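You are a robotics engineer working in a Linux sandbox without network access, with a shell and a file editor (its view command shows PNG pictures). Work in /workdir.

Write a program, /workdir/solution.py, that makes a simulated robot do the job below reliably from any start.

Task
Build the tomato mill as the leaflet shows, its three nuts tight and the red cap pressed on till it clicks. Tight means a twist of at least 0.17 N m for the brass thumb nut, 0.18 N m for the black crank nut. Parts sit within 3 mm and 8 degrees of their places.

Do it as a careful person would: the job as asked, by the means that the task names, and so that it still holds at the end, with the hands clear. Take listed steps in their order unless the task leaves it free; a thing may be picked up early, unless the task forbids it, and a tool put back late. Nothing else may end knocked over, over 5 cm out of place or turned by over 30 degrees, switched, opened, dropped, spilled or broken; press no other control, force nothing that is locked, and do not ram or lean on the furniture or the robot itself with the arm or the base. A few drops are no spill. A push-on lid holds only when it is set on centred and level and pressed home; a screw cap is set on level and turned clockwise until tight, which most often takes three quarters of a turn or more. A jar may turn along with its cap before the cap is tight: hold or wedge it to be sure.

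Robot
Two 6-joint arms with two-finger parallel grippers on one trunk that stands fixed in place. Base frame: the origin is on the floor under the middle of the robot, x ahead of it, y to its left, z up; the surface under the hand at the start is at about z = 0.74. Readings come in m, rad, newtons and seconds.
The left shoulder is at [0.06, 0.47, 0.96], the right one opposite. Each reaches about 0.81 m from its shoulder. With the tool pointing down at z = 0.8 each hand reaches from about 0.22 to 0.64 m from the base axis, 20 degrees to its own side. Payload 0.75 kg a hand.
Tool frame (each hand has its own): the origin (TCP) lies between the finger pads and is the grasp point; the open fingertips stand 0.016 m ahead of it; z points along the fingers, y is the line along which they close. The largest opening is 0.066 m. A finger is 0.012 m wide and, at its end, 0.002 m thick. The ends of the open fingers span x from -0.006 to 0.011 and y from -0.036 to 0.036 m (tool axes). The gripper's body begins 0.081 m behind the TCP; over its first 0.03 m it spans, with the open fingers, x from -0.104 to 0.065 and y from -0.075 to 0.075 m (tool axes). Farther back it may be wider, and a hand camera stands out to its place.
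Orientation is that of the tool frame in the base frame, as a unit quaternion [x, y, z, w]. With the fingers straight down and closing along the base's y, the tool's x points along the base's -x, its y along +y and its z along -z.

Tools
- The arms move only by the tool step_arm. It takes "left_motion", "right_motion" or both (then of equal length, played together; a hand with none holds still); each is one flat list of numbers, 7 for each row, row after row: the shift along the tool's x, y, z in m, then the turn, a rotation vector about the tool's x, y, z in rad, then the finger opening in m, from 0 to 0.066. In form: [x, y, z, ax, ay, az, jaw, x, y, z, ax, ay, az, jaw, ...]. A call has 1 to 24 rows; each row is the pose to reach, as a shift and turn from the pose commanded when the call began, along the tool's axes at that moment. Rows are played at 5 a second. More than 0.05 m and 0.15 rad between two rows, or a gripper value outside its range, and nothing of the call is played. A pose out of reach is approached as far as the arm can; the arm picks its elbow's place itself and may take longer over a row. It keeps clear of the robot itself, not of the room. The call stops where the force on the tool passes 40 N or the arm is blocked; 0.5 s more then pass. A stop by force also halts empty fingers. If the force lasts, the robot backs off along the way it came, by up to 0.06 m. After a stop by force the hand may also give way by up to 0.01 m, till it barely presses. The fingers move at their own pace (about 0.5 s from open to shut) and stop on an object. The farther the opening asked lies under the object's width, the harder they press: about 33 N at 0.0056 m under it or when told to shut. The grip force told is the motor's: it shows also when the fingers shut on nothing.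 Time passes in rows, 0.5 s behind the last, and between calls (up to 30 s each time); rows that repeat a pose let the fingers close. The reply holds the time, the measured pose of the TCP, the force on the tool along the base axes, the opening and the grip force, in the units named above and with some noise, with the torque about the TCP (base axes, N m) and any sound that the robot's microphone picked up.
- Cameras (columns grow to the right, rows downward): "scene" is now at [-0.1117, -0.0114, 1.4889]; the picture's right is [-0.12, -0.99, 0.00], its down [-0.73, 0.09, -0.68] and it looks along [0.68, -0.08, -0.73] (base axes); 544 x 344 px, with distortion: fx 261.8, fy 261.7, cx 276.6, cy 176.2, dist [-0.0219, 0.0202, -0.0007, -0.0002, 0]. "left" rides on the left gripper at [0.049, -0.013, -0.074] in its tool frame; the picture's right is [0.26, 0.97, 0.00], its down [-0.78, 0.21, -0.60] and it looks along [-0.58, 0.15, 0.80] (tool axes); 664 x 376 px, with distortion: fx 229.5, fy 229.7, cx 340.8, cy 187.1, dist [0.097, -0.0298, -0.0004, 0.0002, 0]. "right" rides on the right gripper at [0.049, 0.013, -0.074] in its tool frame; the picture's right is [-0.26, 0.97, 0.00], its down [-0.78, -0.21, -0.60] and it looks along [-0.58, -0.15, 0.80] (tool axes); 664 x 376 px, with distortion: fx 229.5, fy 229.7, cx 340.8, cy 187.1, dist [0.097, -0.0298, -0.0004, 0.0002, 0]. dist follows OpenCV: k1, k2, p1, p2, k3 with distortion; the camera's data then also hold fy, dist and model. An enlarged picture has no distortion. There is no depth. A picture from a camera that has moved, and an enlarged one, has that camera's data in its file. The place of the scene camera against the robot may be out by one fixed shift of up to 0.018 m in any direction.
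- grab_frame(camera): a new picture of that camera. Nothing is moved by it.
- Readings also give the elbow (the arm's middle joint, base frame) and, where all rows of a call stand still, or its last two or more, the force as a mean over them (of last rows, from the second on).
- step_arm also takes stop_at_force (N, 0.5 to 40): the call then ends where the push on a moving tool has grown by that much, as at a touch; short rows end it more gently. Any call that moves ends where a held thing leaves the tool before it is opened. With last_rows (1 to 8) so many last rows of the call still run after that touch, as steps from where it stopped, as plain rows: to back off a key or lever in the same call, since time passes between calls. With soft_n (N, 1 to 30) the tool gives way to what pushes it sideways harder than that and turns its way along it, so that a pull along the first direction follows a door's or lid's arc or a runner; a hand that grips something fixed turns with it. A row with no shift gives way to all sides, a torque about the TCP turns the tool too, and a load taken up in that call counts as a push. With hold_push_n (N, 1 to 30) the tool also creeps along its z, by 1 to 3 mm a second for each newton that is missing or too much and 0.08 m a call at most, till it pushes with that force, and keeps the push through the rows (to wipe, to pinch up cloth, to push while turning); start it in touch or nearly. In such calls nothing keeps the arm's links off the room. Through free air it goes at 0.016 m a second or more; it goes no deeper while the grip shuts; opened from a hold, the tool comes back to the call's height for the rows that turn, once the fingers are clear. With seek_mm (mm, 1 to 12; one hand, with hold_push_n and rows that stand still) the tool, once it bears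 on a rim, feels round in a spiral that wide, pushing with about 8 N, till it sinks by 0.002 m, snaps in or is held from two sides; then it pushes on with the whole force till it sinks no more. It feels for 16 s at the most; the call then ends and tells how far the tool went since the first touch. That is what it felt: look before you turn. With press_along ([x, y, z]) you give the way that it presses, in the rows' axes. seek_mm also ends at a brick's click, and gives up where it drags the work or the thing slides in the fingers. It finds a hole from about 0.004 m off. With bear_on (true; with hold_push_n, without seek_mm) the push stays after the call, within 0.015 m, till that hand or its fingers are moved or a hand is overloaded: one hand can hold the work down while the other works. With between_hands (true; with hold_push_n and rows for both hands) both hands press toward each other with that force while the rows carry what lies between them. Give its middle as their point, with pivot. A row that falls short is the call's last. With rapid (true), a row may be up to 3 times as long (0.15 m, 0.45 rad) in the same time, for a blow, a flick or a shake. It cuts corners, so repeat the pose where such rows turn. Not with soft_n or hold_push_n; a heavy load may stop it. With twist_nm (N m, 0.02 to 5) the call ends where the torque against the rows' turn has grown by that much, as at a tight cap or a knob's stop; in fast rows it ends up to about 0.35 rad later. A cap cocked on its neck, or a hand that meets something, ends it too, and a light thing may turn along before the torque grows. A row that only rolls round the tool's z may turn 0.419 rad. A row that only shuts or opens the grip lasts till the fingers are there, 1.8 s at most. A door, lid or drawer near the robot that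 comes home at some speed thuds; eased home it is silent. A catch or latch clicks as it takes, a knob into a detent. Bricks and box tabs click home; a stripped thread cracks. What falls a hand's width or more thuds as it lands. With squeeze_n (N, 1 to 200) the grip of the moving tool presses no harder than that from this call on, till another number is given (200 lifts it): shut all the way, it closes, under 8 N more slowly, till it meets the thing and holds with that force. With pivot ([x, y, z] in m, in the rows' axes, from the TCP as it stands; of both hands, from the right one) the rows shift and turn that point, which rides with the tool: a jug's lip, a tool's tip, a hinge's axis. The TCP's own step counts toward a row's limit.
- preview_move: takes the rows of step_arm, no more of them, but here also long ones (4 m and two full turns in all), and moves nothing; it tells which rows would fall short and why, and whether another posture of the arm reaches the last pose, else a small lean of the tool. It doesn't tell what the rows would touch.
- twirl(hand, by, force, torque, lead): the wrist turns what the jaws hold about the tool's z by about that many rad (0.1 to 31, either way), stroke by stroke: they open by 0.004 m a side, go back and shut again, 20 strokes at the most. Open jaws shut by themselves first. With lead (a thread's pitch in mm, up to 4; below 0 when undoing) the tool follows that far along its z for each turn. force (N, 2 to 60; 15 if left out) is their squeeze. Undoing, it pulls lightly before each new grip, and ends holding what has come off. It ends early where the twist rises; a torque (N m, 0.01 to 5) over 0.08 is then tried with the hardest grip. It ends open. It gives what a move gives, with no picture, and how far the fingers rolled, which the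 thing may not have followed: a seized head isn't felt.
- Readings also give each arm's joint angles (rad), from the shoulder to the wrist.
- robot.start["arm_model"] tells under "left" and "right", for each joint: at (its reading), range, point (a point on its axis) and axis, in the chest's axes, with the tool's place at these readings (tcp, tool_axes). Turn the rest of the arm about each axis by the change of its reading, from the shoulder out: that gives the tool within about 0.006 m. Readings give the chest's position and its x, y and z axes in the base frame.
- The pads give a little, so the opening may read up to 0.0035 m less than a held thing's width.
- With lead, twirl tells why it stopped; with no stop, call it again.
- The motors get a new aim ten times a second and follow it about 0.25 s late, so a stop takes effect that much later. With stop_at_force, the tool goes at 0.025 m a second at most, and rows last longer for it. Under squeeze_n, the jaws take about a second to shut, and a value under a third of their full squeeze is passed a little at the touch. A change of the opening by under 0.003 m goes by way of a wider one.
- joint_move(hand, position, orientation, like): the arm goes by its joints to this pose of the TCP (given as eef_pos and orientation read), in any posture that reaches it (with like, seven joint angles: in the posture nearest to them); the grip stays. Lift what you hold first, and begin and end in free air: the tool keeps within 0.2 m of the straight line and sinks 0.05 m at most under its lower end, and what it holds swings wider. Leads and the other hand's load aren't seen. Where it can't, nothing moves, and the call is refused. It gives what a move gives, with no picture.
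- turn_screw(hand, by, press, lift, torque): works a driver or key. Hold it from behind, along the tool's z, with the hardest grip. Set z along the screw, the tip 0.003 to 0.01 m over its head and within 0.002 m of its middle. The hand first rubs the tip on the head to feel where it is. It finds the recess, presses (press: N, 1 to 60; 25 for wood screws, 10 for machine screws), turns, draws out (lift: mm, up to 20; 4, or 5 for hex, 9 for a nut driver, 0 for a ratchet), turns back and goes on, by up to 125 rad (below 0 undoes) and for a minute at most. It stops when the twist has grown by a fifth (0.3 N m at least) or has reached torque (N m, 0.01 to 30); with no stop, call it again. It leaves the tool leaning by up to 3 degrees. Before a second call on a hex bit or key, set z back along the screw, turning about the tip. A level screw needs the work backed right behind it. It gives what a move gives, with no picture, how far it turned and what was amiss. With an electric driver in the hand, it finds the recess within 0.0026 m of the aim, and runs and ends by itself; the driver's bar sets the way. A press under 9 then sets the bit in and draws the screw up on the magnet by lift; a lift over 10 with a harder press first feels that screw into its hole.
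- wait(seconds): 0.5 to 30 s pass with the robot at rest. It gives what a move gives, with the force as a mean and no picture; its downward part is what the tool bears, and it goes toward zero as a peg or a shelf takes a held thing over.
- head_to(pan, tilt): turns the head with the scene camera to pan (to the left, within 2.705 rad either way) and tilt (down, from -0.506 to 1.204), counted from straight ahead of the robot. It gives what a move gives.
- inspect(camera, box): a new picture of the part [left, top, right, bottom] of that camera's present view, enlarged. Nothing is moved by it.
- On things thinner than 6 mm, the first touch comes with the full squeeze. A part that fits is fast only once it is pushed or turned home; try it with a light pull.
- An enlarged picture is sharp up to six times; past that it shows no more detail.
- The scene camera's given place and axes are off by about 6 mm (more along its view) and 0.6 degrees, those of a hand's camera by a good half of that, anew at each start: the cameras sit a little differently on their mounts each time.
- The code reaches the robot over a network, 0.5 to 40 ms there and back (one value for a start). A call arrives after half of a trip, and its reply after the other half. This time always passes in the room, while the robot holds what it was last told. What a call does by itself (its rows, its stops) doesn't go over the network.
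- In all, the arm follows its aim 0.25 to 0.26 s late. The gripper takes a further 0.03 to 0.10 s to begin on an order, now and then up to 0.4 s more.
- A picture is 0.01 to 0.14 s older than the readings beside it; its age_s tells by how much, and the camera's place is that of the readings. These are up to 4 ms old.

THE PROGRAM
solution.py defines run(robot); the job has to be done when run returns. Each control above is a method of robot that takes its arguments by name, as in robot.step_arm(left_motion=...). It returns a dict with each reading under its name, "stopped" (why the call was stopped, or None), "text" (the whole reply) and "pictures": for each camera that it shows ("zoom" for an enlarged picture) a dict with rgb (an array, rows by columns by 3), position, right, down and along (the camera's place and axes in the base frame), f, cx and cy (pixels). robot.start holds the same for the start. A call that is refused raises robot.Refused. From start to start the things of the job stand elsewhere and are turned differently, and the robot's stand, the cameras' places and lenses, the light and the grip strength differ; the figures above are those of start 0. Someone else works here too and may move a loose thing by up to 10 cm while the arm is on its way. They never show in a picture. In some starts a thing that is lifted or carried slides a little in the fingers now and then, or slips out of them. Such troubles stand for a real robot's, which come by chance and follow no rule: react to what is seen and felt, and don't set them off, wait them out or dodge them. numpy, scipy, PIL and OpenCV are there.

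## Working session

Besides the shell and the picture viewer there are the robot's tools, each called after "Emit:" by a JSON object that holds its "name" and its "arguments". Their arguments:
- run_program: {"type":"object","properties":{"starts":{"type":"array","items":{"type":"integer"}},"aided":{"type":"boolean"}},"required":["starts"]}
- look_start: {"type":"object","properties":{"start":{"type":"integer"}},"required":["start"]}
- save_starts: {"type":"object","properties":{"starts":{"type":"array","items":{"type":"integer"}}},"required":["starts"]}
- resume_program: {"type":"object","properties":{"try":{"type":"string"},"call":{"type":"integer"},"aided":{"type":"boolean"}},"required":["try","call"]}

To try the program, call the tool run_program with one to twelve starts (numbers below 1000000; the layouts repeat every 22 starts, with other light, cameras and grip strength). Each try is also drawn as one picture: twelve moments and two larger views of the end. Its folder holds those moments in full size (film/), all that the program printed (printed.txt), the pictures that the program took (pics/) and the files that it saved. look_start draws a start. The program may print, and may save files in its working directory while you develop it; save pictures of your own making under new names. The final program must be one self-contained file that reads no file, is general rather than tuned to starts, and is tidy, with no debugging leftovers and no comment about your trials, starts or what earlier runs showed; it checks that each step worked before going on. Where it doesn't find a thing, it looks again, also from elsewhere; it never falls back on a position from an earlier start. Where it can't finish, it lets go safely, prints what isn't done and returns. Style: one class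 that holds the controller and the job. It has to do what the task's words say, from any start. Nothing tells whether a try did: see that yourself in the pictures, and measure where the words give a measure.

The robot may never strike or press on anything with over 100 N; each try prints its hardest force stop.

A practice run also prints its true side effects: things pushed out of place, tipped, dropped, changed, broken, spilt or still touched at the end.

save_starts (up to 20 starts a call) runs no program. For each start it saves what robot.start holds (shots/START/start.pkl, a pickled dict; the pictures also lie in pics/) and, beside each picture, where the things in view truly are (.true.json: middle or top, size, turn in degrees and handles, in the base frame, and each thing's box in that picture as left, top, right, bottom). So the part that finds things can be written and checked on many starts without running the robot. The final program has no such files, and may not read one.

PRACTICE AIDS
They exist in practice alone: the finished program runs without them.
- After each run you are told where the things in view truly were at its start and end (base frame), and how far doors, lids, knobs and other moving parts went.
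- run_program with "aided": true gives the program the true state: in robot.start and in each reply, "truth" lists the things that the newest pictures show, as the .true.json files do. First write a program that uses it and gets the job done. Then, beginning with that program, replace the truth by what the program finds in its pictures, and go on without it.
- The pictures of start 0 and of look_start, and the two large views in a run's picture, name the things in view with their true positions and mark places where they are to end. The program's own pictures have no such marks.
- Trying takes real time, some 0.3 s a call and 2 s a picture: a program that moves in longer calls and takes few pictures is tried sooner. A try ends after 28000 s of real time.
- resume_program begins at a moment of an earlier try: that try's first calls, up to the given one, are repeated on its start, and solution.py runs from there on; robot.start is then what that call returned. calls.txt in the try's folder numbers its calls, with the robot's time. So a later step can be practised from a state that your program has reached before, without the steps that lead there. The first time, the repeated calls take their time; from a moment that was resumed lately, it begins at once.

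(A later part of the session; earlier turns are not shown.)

```bash
cd /workdir; for s in 78 82 86 72 81 67 75 80 85 66 69 74; do echo "== $s"; grep -iE 'TIGHT|TROUBLE|snap|thud|crack' runs/037_start$s/log.txt | cut -c1-170 | grep -v '^ *[0-9]* *[0-9.]* *tighten' | head -14; done; cat runs/037_start82/printed.txt
```

```text
== 78
 617  847.5     TIGHTEN 0.03|38.2|0.8 0.06|23.4|0.4 0.28|23.1|0.7 0.36|23.1|0.7
 716 1024.0     TIGHTEN 0.06|38.2|0.2 -0.01|23.7|0.3 0.26|23.7|0.3 0.34|23.7|0.3
 909 1311.7     TIGHTEN 0.02|37.7|1.5 0.02|26.5|1.4 0.14|26.5|1.3 0.14|26.5|1.1 0.20|26.5|1.2 0.20|26.5|1.4 0.16|26.5|1.5 0.20|26.5|1.7 0.18|26.5|1.9 0.22|26.5|2.0 0.22|2
1040 1472.5     ! heard: snap ['heard']
== 82
 590  797.0     TIGHTEN 0.05|38.3|0.3 0.08|23.5|0.4 0.19|23.2|0.5 0.26|23.2|0.6 0.30|23.2|0.4 0.32|23.2|1.0
 683  950.1     TIGHTEN 0.05|38.3|0.0 0.09|23.8|0.2 0.28|23.8|0.2 0.31|23.8|0.3
 704  976.4     TROUBLE Trouble the right arm was stopped: stopped in row 1 (right hand): the held thing left the tool; the commanded pose is now the measured one
 729 1011.7       TROUBLE Trouble the right arm was stopped: stopped in row 9 (right hand): the held thing left the tool; the commanded pose is now the measured one
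 937 1309.8     TIGHTEN 0.05|38.0|0.5 0.10|26.1|0.5 0.26|26.1|0.5 0.27|26.1|0.6 0.27|26.1|0.6 0.29|26.1|0.6 0.33|26.1|0.6
1069 1467.1     ! heard: snap ['heard']
== 86
 614  815.9     TIGHTEN 0.05|37.8|0.2 0.11|23.2|0.2 0.29|23.2|0.3 0.36|23.2|0.5
 708  974.9     TIGHTEN 0.07|38.4|1.0 0.08|23.7|0.5 0.23|23.7|0.5 0.36|23.7|0.5
 898 1260.5     TIGHTEN 0.01|38.4|1.0 0.02|26.4|1.0 0.17|26.4|0.6 0.19|26.4|0.9 0.24|26.4|1.0 0.22|26.4|0.8 0.21|26.4|0.7 0.28|26.4|0.8
1031 1429.1     ! heard: snap ['heard']
== 72
 752 1005.1     TIGHTEN 0.04|38.4|0.2 0.05|23.4|0.4 0.25|23.4|0.5 0.34|23.4|0.4
 855 1175.8     TIGHTEN 0.08|37.8|0.7 0.08|23.4|0.8 0.26|23.4|0.9 0.27|23.4|1.2 0.11|23.4|2.8 0.37|23.4|3.4
1075 1479.2     TIGHTEN 0.06|38.4|1.1 0.10|27.0|1.1 0.13|27.0|1.4 0.17|27.0|1.4 0.16|27.0|1.4 0.19|27.0|1.4 0.20|27.0|1.5 0.24|27.0|1.6 0.25|27.0|1.3 0.23|27.0|1.2 0.23|2
1086 1491.0     TIGHTEN 0.06|37.5|0.3 0.08|26.4|0.4 0.28|26.4|0.3 0.21|26.4|0.2 0.27|26.4|0.2 0.33|26.4|0.3
1220 1657.0     ! heard: snap ['heard']
== 81
  72  123.3       TROUBLE Astray the bowl is not where it was
 641  827.5     TIGHTEN 0.03|38.4|1.1 0.07|24.0|0.7 0.20|24.0|1.4 0.11|23.6|1.2 0.24|23.2|1.0 0.33|23.6|1.4
 743  992.5     TIGHTEN 0.05|38.4|0.1 0.04|24.0|0.8 0.16|24.0|0.7 0.14|24.0|0.9 0.18|23.2|0.8 0.27|23.2|0.8 0.30|23.6|0.9 0.24|23.6|1.7 0.27|23.2|3.2
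 755 1006.0     TIGHTEN 0.00|38.4|0.3 -0.00|23.2|0.5 0.36|23.6|0.8
 952 1294.2     TIGHTEN 0.05|38.4|0.6 0.05|26.8|0.3 0.11|26.4|0.8 0.17|26.4|0.1 0.19|26.4|0.2 0.20|26.4|0.3 0.18|26.4|0.2 0.23|26.4|0.3 0.19|26.4|0.3 0.21|26.4|0.3 0.20|2
1087 1449.0     ! heard: snap ['heard']
== 67
 597  803.7     TIGHTEN 0.05|37.8|0.3 0.09|23.5|0.5 0.29|23.5|0.6 0.31|23.2|0.5
 688  956.1     TIGHTEN 0.04|37.8|0.6 0.01|23.2|0.4 0.26|23.2|0.5 0.32|23.2|0.5
 920 1288.1     TIGHTEN 0.07|37.8|0.4 0.04|26.9|0.5 0.20|26.9|0.5 0.21|26.9|0.6 0.20|26.9|0.6 0.18|26.9|0.6 0.21|26.9|0.5 0.20|26.9|0.5 0.20|26.9|0.5 0.25|26.9|0.5 0.29|2
 927 1296.0     TIGHTEN 0.02|38.1|0.9 0.04|26.9|0.8 0.32|26.9|0.4
1078 1478.9     ! heard: snap ['heard']
== 75
 597  824.1     TIGHTEN 0.05|38.4|0.4 0.12|23.8|0.5 0.32|24.0|0.8
 703  998.2     TIGHTEN 0.09|38.2|0.2 0.12|23.8|0.2 0.29|24.0|0.1 0.17|23.8|0.2 0.16|23.3|0.1 0.35|23.1|0.3 0.44|23.3|0.2
 921 1315.4     TIGHTEN 0.05|37.6|0.9 0.14|26.5|0.7 0.20|26.5|0.6 0.17|26.5|0.7 0.22|26.5|0.7 0.23|26.5|0.7 0.24|26.5|1.0 0.24|26.5|1.0 0.26|26.5|1.0 0.25|26.5|1.4 0.23|2
1051 1471.7     ! heard: snap ['heard']
== 80
 694  923.8     TIGHTEN 0.05|38.1|0.2 0.08|23.3|0.2 0.41|23.3|0.4
 787 1079.8     TIGHTEN 0.04|37.7|0.1 0.07|24.1|0.2 0.28|24.1|0.2 0.16|23.7|0.3 0.16|23.3|0.5 0.29|23.3|0.4 0.40|23.3|0.5
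 985 1366.3     TIGHTEN 0.05|37.7|0.5 -0.02|26.6|0.6 0.16|26.6|0.6 0.18|26.6|1.4 0.18|26.6|1.5 0.19|26.6|1.7 0.16|26.6|1.8 0.21|26.6|1.9 0.13|26.6|2.0 0.25|26.6|1.9 0.28|
1115 1513.2     ! heard: snap ['heard']
== 85
 614  888.2     TIGHTEN 0.04|38.0|1.4 0.05|23.8|0.3 0.20|23.4|0.7 0.34|23.4|0.4
 716 1063.3     TIGHTEN 0.07|38.0|0.3 0.05|23.8|1.1 0.14|23.4|0.3 0.24|23.4|0.6 0.30|23.4|0.7 0.35|23.4|1.2
 934 1369.5     TIGHTEN 0.07|38.0|0.8 -0.00|26.1|1.0 0.19|26.1|0.8 0.21|26.1|0.7 0.16|26.1|0.7 0.25|26.1|0.6 0.26|26.1|0.6 0.25|26.1|0.7 0.20|26.1|0.6 0.25|26.1|0.9 0.26|
1070 1528.2     ! heard: snap ['heard']
== 66
 642  864.5     TIGHTEN 0.09|38.1|0.2 0.11|23.7|0.2 0.29|23.7|0.3 0.37|23.7|0.5
 653  879.9       TROUBLE Astray the second brass nut is not where it was
 777 1076.5     TIGHTEN 0.07|38.4|0.5 0.11|24.0|0.5 0.29|24.0|0.6 0.20|23.7|0.7 0.22|23.4|1.4 0.34|23.4|1.4
 968 1359.0     TIGHTEN 0.04|38.1|0.6 0.05|26.2|0.3 0.15|26.2|1.2 0.22|26.2|1.2 0.23|26.2|1.4 0.23|26.2|1.5 0.21|26.2|1.5 0.25|26.2|1.7 0.22|26.2|1.9 0.30|26.2|2.0
1109 1536.9     ! heard: snap ['heard']
== 69
 600  824.1     TIGHTEN 0.04|37.8|0.6 0.09|23.4|0.8 0.24|23.4|0.8 0.31|23.4|0.8
 695  986.4     TIGHTEN 0.01|38.4|0.2 0.01|24.0|0.5 0.26|24.0|0.4 0.28|24.0|0.5
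 920 1309.4     TIGHTEN 0.06|38.1|0.9 0.09|26.2|0.8 0.20|26.2|0.9 0.19|26.2|1.1 0.18|26.2|1.1 0.26|26.2|1.3 0.22|26.2|1.4 0.22|26.2|1.5 0.21|26.2|1.5 0.22|26.2|1.6 0.26|2
1051 1468.2     ! heard: snap ['heard']
== 74
 570  741.3       TROUBLE Trouble the left arm was stopped: stopped in row 8 (left hand): the held thing left the tool; the commanded pose is now the measured one
 680  909.4     TIGHTEN 0.06|38.0|0.3 0.12|24.0|0.4 0.18|24.0|0.8 0.15|23.5|0.2 0.23|23.2|0.4 0.30|23.5|0.5 0.33|23.5|0.2
 778 1075.4     TIGHTEN 0.07|37.5|0.6 0.10|23.8|0.7 0.28|23.8|0.7 0.20|24.0|0.9 0.11|24.0|1.0 0.13|23.5|0.6 0.26|23.5|0.8 0.27|23.5|1.3 0.24|23.8|2.5 0.18|23.2|3.9
 786 1083.8     TIGHTEN 0.02|38.2|1.0 -0.01|23.5|1.1 0.25|23.5|0.9 0.29|23.5|1.6
1000 1387.8     TIGHTEN 0.08|38.2|0.6 0.05|26.2|0.5 0.17|26.2|0.2 0.18|26.2|0.6 0.19|26.2|0.5 0.22|26.2|0.5 0.09|26.2|0.3 0.22|26.2|0.4 0.23|26.2|0.6 0.23|26.2|0.6 0.22|2
1009 1397.0     TIGHTEN 0.07|38.2|0.1 0.12|27.0|0.3 0.22|27.0|0.8 0.18|26.5|0.8 0.30|26.2|0.7 0.33|26.2|0.6
1140 1550.8     ! heard: snap ['heard']
Trouble: the right arm was stopped: stopped in row 1 (right hand): the held thing left the tool; the commanded pose is now the measured one
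Trouble: the right arm was stopped: stopped in row 9 (right hand): the held thing left the tool; the commanded pose is now the measured one
undone []
```

View /workdir/runs/037_start82/film.png

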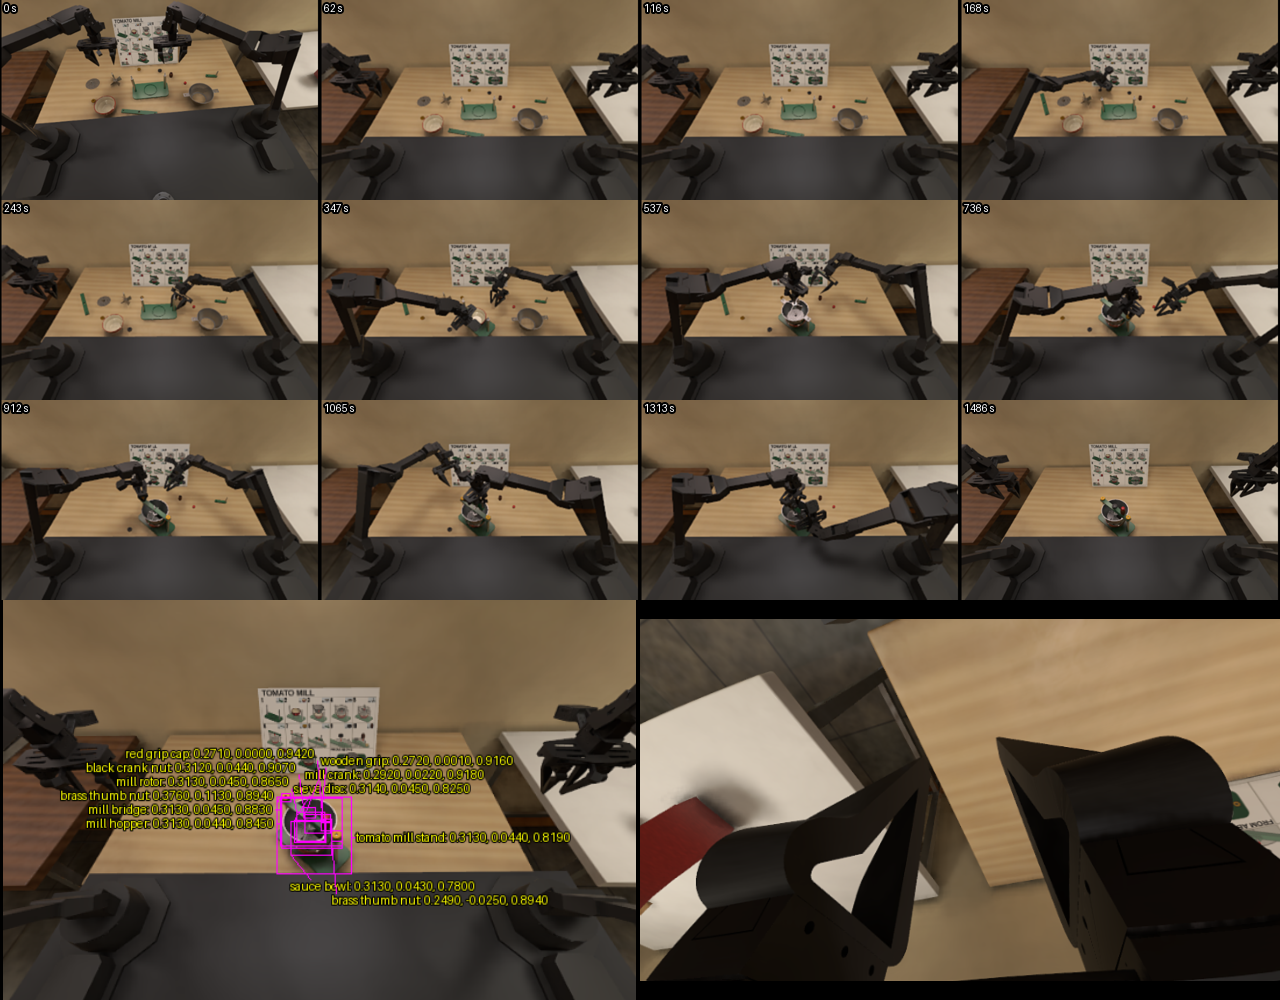

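```bash
cd /workdir; cat build.sh; cat src/a_geometry.py src/b_shapes.py
```

```text
#!/bin/bash
cd /workdir; cat src/[a-y]_*.py > dev/mill.py; python -c "import sys; sys.path.insert(0,'dev'); import mill"
"""Builds the tomato mill with two soft arms, guided by the head camera and the hand cameras.

All poses are 4 x 4 matrices in the base frame unless their name says otherwise. The head camera
finds the parts; every later picture refines one Kalman filter over the parts' poses and the
errors of the arms' readings. Each part is fetched by a planned grasp, measured in the fingers,
lowered into its seat and looked at again before the next step begins.
"""
from collections import namedtuple
from contextlib import suppress
from itertools import product
from types import SimpleNamespace

import cv2
import numpy as np
from scipy.spatial import ConvexHull
from scipy.spatial.transform import Rotation

MM = 0.001
TABLE = 0.74
X, Y, Z = np.eye(3)


# ---------------------------------------------------------------- poses

def rot_x(a):
    c, s = np.cos(a), np.sin(a)
    return np.array([[1.0, 0, 0], [0, c, -s], [0, s, c]])


def rot_y(a):
    c, s = np.cos(a), np.sin(a)
    return np.array([[c, 0, s], [0, 1.0, 0], [-s, 0, c]])


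def rot_z(a):
    c, s = np.cos(a), np.sin(a)
    return np.array([[c, -s, 0], [s, c, 0], [0, 0, 1.0]])


def rot(vector):
    return cv2.Rodrigues(np.array(vector, float))[0]


def rotvec(R):
    return Rotation.from_matrix(R).as_rotvec()


def pose(R=None, p=(0, 0, 0)):
    T = np.eye(4)
    if R is not None:
        T[:3, :3] = R
    T[:3, 3] = p
    return T


def shift(p):
    return pose(None, p)


def spin(a):
    return pose(rot_z(a))


def inv(T):
    return pose(T[:3, :3].T, -T[:3, :3].T @ T[:3, 3])


def apply(T, P):
    return np.asarray(P) @ T[:3, :3].T + T[:3, 3]


def norm(v):
    return np.linalg.norm(v, axis=-1)


def unit(v):
    return v / (norm(v)[..., None] + 1e-12)


def wrap(a, period=2 * np.pi):
    return (a + period / 2) % period - period / 2


def heading(v):
    return np.arctan2(v[1], v[0])


def angle(u, v):
    return np.arccos(np.clip(unit(u) @ unit(v), -1, 1))


def twist(A, B):
    """The shift of the origin and the turn that lead from pose A to pose B."""
    return np.r_[B[:3, 3] - A[:3, 3], rotvec(B[:3, :3] @ A[:3, :3].T)]


def nudged(T, x, pivot=None):
    """T shifted by x[:3] and turned by x[3:] about the pivot, which is its origin by default."""
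    pivot = T[:3, 3] if pivot is None else pivot
    R = rot(x[3:])
    return pose(R, pivot + x[:3] - R @ pivot) @ T


def lever(source, target):
    """Turns a small move about the point source into the same move about the point target."""
    A = np.eye(6)
    A[:3, 3:] = np.cross(np.eye(3), target - source).T
    return A


def gap_to_line(P, a, b):
    """How far the points P lie from the stretch between a and b."""
    t = np.clip(((P - a) * (b - a)).sum(axis=-1) / (norm(b - a) ** 2 + 1e-12), 0, 1)
    return norm(P - a - t[..., None] * (b - a))


def spread(*sigmas):
    """A covariance from six deviations: three in mm, three in degrees."""
    return np.diag(np.r_[np.array(sigmas[:3]) * MM, np.radians(sigmas[3:])] ** 2)


# ---------------------------------------------------------------- the arms

SIDE = {'left': -1.0, 'right': 1.0}
OTHER = {'left': 'right', 'right': 'left'}
UPPER_ARM, FOREARM, HAND = np.array([0.05955, 0, 0.3]), 0.3, 0.1997
STRAIGHT = heading(UPPER_ARM[::-2])
JOINT_LOW = np.array([-0.9, -1.6, STRAIGHT + 0.3, -2.2, 0.12, -2.95])
JOINT_HIGH = np.array([2.2, 1.22, 2.75, 2.2, 2.12, 2.95])
OPEN = 0.066


def shoulder(hand):
    return np.array([0.06, -0.47 * SIDE[hand], 0.96])


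def chain(hand, q):
    """The tool's pose, and the axis and a point on the axis of each joint."""
    s, base = SIDE[hand], shoulder(hand)
    waist = rot_z(s * q[0])
    elbow = base + waist @ rot_y(q[1]) @ UPPER_ARM
    forearm = waist @ rot_y(q[1] + q[2])
    wrist = elbow + forearm[:, 2] * FOREARM
    rolled = forearm @ rot_z(s * q[3])
    R = rolled @ rot_y(q[4]) @ rot_z(s * q[5])
    axes = np.array([s * Z, waist[:, 1], waist[:, 1], s * forearm[:, 2], rolled[:, 1], s * R[:, 2]])
    return pose(R, wrist + R[:, 2] * HAND), axes, np.array([base, base, elbow, wrist, wrist, wrist])


def forward(hand, q):
    return chain(hand, q)[0]


def jacobian(hand, q):
    T, axes, points = chain(hand, q)
    return np.vstack([np.cross(axes, T[:3, 3] - points).T, axes.T])


def inverse(hand, T):
    """The joint angles for one or many tool poses, with the elbow up; NaN where they lie out of reach."""
    s, upper = SIDE[hand], np.hypot(UPPER_ARM[0], UPPER_ARM[2])
    x, y, z = np.moveaxis(T[..., :3, 3] - T[..., :3, 2] * HAND - shoulder(hand), -1, 0)
    cosine = (x * x + y * y + z * z - upper ** 2 - FOREARM ** 2) / (2 * upper * FOREARM)
    bend, waist = np.arccos(np.where(np.abs(cosine) < 1, cosine, np.nan)), np.arctan2(y, x)
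    lift = np.arctan2(np.hypot(x, y), z) - np.arctan2(FOREARM * np.sin(bend), upper + FOREARM * cosine)
    cw, sw, cp, sp = np.cos(waist), np.sin(waist), np.cos(lift + bend), np.sin(lift + bend)
    forearm = np.stack([cw * cp, sw * cp, -sp, -sw, cw, 0 * cw, cw * sp, sw * sp, cp], axis=-1)
    M = forearm.reshape(*np.shape(x), 3, 3) @ T[..., :3, :3]
    return np.stack([s * waist, lift - STRAIGHT, bend + STRAIGHT, s * np.arctan2(M[..., 1, 2], M[..., 0, 2]),
                     np.arccos(np.clip(M[..., 2, 2], -1, 1)), s * np.arctan2(M[..., 2, 1], -M[..., 2, 0])], axis=-1)


def joint_loads(hand, q, force=np.zeros(3)):
    """The torques on the joints from the arm's own weight and from a force on the tool."""
    T, axes, points = chain(hand, q)
    places = np.array([0.35 * points[1] + 0.65 * points[2], (points[2] + points[3]) / 2,
                       apply(T, [-0.01, 0, -0.105]), T[:3, 3]])
    forces = np.array([-7.8 * Z, -7.4 * Z, -7.6 * Z, force])
    borne = np.arange(6)[:, None] <= np.array([1, 3, 5, 5])
    moments = np.cross(places - points[:, None], forces)
    return np.einsum('jkx,jx,jk->j', moments, axes, borne)


def pointing(hand, p, tilt=0.0, roll=0.0, lean=0.0):
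    """A tool pose at p that points down, tilted away from the shoulder and leaning to one side."""
    s = SIDE[hand]
    return pose(rot_z(heading(p - shoulder(hand))) @ rot_x(s * lean) @ rot_y(np.pi - tilt) @ rot_z(s * roll), p)


def camera_mount(hand):
    """The nominal pose of a hand's camera in its tool frame."""
    s = SIDE[hand]
    along = unit(np.array([-0.5770, -0.1528 * s, 0.8023]))
    down = unit(np.cross(along, [-0.2558 * s, 0.9667, 0]))
    return pose(np.c_[np.cross(down, along), down, along], [0.0485, 0.01285 * s, -0.0734])


# ---------------------------------------------------------------- shapes (built in mm, kept in m)

STUD, PIN = 93.7, 58.1
Shape = namedtuple('Shape', 'curves flanks cones blocks balls', defaults=([], [], [], [], []))


def join(*pieces):
    return Shape(*(sum(field, []) for field in zip(*pieces)))


def curve(points, closed=False):
    P = np.array(points, float) * MM
    if closed:
        P = np.vstack([P, P[:1]])
    return Shape(curves=[(P, np.r_[0, np.cumsum(norm(np.diff(P, axis=0)))])])


def circle(r, z, x=0.0):
    a = np.linspace(0, 2 * np.pi, 96, endpoint=False)
    return curve(np.c_[x + r * np.cos(a), r * np.sin(a), np.full(96, z)], True)


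def lathe(profile, x=0.0, rims=(), flanks=()):
    """A body of revolution; rims: corners that show as circles; flanks: stretches with an outline."""
    cones = [np.array([x, *a, *b]) * MM for a, b in zip(profile, profile[1:])]
    return join(Shape(cones=cones, flanks=[cones[i] for i in flanks]), *(circle(*profile[i], x) for i in rims))


def block(corners):
    planes = ConvexHull(np.array(corners, float) * MM).equations
    return Shape(blocks=[np.unique(planes.round(7), axis=0)])


def at_height(outline, z):
    return np.c_[outline, np.full(len(outline), z)]


def prism(outline, z0, z1, foot=False, uprights=False):
    low, top = at_height(outline, z0), at_height(outline, z1)
    return join(block(np.vstack([low, top])), curve(top, True), *[curve(low, True)] * foot,
                *[curve(ends) for ends in zip(low, top)] * uprights)


def oblong(x0, x1, half):
    return np.array([(x1, half), (x0, half), (x0, -half), (x1, -half)], float)


def rounded(x0, x1, half, r):
    return np.array([corner + r * np.array([np.cos(a), np.sin(a)])
                     for i, corner in enumerate(oblong(x0 + r, x1 - r, half - r))
                     for a in np.linspace(0, np.pi / 2, 7) + i * np.pi / 2])


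def post(x):
    return lathe([(7.4, 13), (7.4, 135.2), (3, 135.2), (3, 157), (2, 158), (0, 158)], x, (1, 4), (0, 2))


def tab(s):
    corners = np.array([(74, 11.9), (105.7, 11.9), (105.7, -11.9), (74, -11.9)]) * [s, 1]
    return join(block(np.vstack([at_height(corners, 63.3), at_height(corners, 65.8)])),
                curve(at_height(corners, 65.8)), circle(3.65, 65.8, STUD * s))


def blade(a):
    low = np.array([(12, 0, 0), (44.1, 0, 0)]) @ rot_z(a).T
    top = at_height(oblong(12, 44.3, 0.9), 20.3) @ rot_z(a + 0.368).T
    return join(block(np.vstack([low, top])), curve(top[[1, 0, 3, 2]]), curve([low[1], (top[0] + top[3]) / 2]))


def nut(r, top, height):
    return lathe([(0, 1.2), (3.1, 1.2), (4.4, 0), (8, 0), (8, 3), (r, 4.1), (r, height - 1), (top, height),
                  (3.05, height), (0, height)], rims=(1, 2, 3, 4, 5, 7, 8), flanks=(3, 5))


def finger(s, opening):
    tip = np.array([(-1, 0.2, 16), (8.6, 0.2, 16), (8.6, 1.85, 16), (-1, 1.85, 16)])
    run = np.array([(-22.5, 6, -44), (20.8, 6, -44), (20.8, 27.8, -44), (-22.5, 27.8, -44)]) - tip
    bulge = np.array([(x, y, z) for x, z in ((21, -48), (28, -57), (30, -62), (29, -69), (20, -73)) for y in (0, 30)])
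    body, bulge, edge = ((P + [0, opening / 2 / MM, 0]) * [1, s, 1] for P in (
        np.vstack([tip, tip + 1.4 * run]), bulge, np.vstack([tip[0] + 0.9 * run[0], tip[:3], tip[2] + 0.7 * run[2]])))
    return join(block(body), block(bulge), curve(edge))


def fingers(opening):
    return join(finger(1, opening), finger(-1, opening))


TABS = join(tab(1), tab(-1))
FUNNEL = lathe([(41.6, 0), (41.6, 2.9), (48.1, 2.9), (48.1, 10), (70.1, 65.8), (73.7, 65.8), (50.6, 10), (50.6, 0),
                (41.6, 0)], rims=(1, 2, 4, 5), flanks=(5,))
SHAPES = {
    'stand': join(prism(rounded(-114.3, 114.3, 59.3, 24.9), 0, 13), post(STUD), post(-STUD),
                  lathe([(43.3, 13), (41.2, 17.5), (37.6, 13)], rims=(0, 1, 2))),
    'bowl': lathe([(0, 3.7), (32, 3.7), (48, 22), (57.4, 51.4), (61, 51.8), (52, 22), (33, 0)], rims=(1, 3, 4)),
    'hopper': join(TABS, FUNNEL),
    'sieve': lathe([(46.9, 0), (46.9, 2.3), (8, 2.3), (8, 20), (3.6, 20), (0, 20)], rims=(1, 2, 3, 4), flanks=(2,)),
    'rotor': join(lathe([(0, 19), (12.6, 19), (12.6, 24), (5.4, 24), (5.4, 71.9), (0, 71.9)], 0, (2, 4), (1, 3)),
                  prism(oblong(-3.4, 3.4, 3.4), 71.9, 79.8, uprights=True),
                  lathe([(3, 79.8), (3, 91), (2, 92), (0, 92)], rims=(2,), flanks=(0,)),
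                  *(blade(k * np.pi / 2) for k in range(4))),
    'bridge': join(prism(oblong(-105.7, 105.7, 11.9), 0, 9.2, foot=True, uprights=True),
                   circle(5.9, 9.5), circle(3.4, 9.5, STUD), circle(3.4, 9.5, -STUD)),
    'crank': join(prism(rounded(-11.5, 67.8, 10, 7.6), 0, 8.8, foot=True),
                  curve(at_height(oblong(-3.8, 3.8, 3.8), 8.8), True),
                  lathe([(4.43, 8.8), (4.43, 45.6), (3.1, 45.6), (3.1, 53.9), (2.1, 54.9), (0, 54.9)],
                        PIN, (0, 1, 4), (0, 2))),
    'grip': lathe([(0, 0), (9.95, 0), (12.4, 9), (12.7, 18), (12.4, 27), (9.95, 36), (5.85, 36), (0, 36)],
                  rims=(1, 5, 6), flanks=(1, 2, 3, 4)),
    'brass': nut(12.6, 11.7, 13),
    'black': nut(14.0, 13.35, 14),
    'cap': lathe([(0, 0), (3.7, 0), (8.67, 0), (8.67, 12.85), (8, 14), (0, 14)], rims=(1, 2, 3), flanks=(2,)),
}


def edges(shape, eye, spacing):
    """Points and tangents of a shape's edges and outlines, for an eye in the shape's frame."""
    curves = list(shape.curves)
    for x, r0, z0, r1, z1 in shape.flanks:
        cosine = (r0 + (r1 - r0) * (eye[2] - z0) / (z1 - z0)) / (np.hypot(eye[0] - x, eye[1]) + 1e-9)
        if abs(cosine) < 0.97:
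            for a in np.arctan2(eye[1], eye[0] - x) + np.arccos(cosine) * np.array([1, -1]):
                ends = np.array([[x + r * np.cos(a), r * np.sin(a), z] for r, z in ((r0, z0), (r1, z1))])
                curves.append((ends, np.array([0, np.hypot(r1 - r0, z1 - z0)])))
    points, tangents = [], []
    for P, run in curves:
        count = max(int(run[-1] / spacing), 12 if len(P) > 40 else 1)
        at = (np.arange(count) + 0.5) * run[-1] / count
        i = np.searchsorted(run, at) - 1
        tangents.append(unit(P[i + 1] - P[i]))
        points.append(P[i] + tangents[-1] * (at - run[i])[:, None])
    return np.vstack(points), np.vstack(tangents)


def hidden(shape, P, eye, slack):
    """Which of the points P the shape hides from the eye; a slack below 0 swells its blocks."""
    D = eye - P
    near = 0.8 * MM / norm(D)
    found = np.zeros(len(P), bool)
    with np.errstate(divide='ignore', invalid='ignore'):
        for x, r0, z0, r1, z1 in shape.cones:
            px, py = P[:, 0] - x, P[:, 1]
            if z0 == z1:
                t = (z0 - P[:, 2]) / D[:, 2]
                r = np.hypot(px + t * D[:, 0], py + t * D[:, 1])
                found |= (t > near) & (t < 1) & (r > min(r0, r1)) & (r < max(r0, r1))
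                continue
            slope = (r1 - r0) / (z1 - z0)
            r, dr = r0 - 0.05 * MM + slope * (P[:, 2] - z0), slope * D[:, 2]
            a = D[:, 0] ** 2 + D[:, 1] ** 2 - dr ** 2
            b = px * D[:, 0] + py * D[:, 1] - r * dr
            root = np.sqrt(b * b - a * (px * px + py * py - r * r))
            for t in ((-b - root) / a, (-b + root) / a):
                z = P[:, 2] + t * D[:, 2]
                found |= (t > near) & (t < 1) & (z > min(z0, z1)) & (z < max(z0, z1))
        for planes in shape.blocks:
            rate = D @ planes[:, :3].T
            t = -(P @ planes[:, :3].T + planes[:, 3] + slack) / rate
            enter, leave = np.where(rate < 0, t, 0).max(axis=1), np.where(rate >= 0, t, 1).min(axis=1)
            found |= np.maximum(enter, 0) < np.minimum(leave, 1)
    for balls in shape.balls:
        found |= np.any(gap_to_line(balls[:, None, :3], P, eye) < balls[:, 3:], axis=0)
    return found


def distance(shape, P):
    """How far the points P, in the shape's frame, lie from its surface."""
    least = np.full(len(P), np.inf)
    for x, r0, z0, r1, z1 in shape.cones:
        r, z, dr, dz = np.hypot(P[:, 0] - x, P[:, 1]) - r0, P[:, 2] - z0, r1 - r0, z1 - z0
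        t = np.clip((r * dr + z * dz) / (dr * dr + dz * dz), 0, 1)
        least = np.minimum(least, np.hypot(r - t * dr, z - t * dz))
    for planes in shape.blocks:
        least = np.minimum(least, (P @ planes[:, :3].T + planes[:, 3]).max(axis=1))
    return least
```

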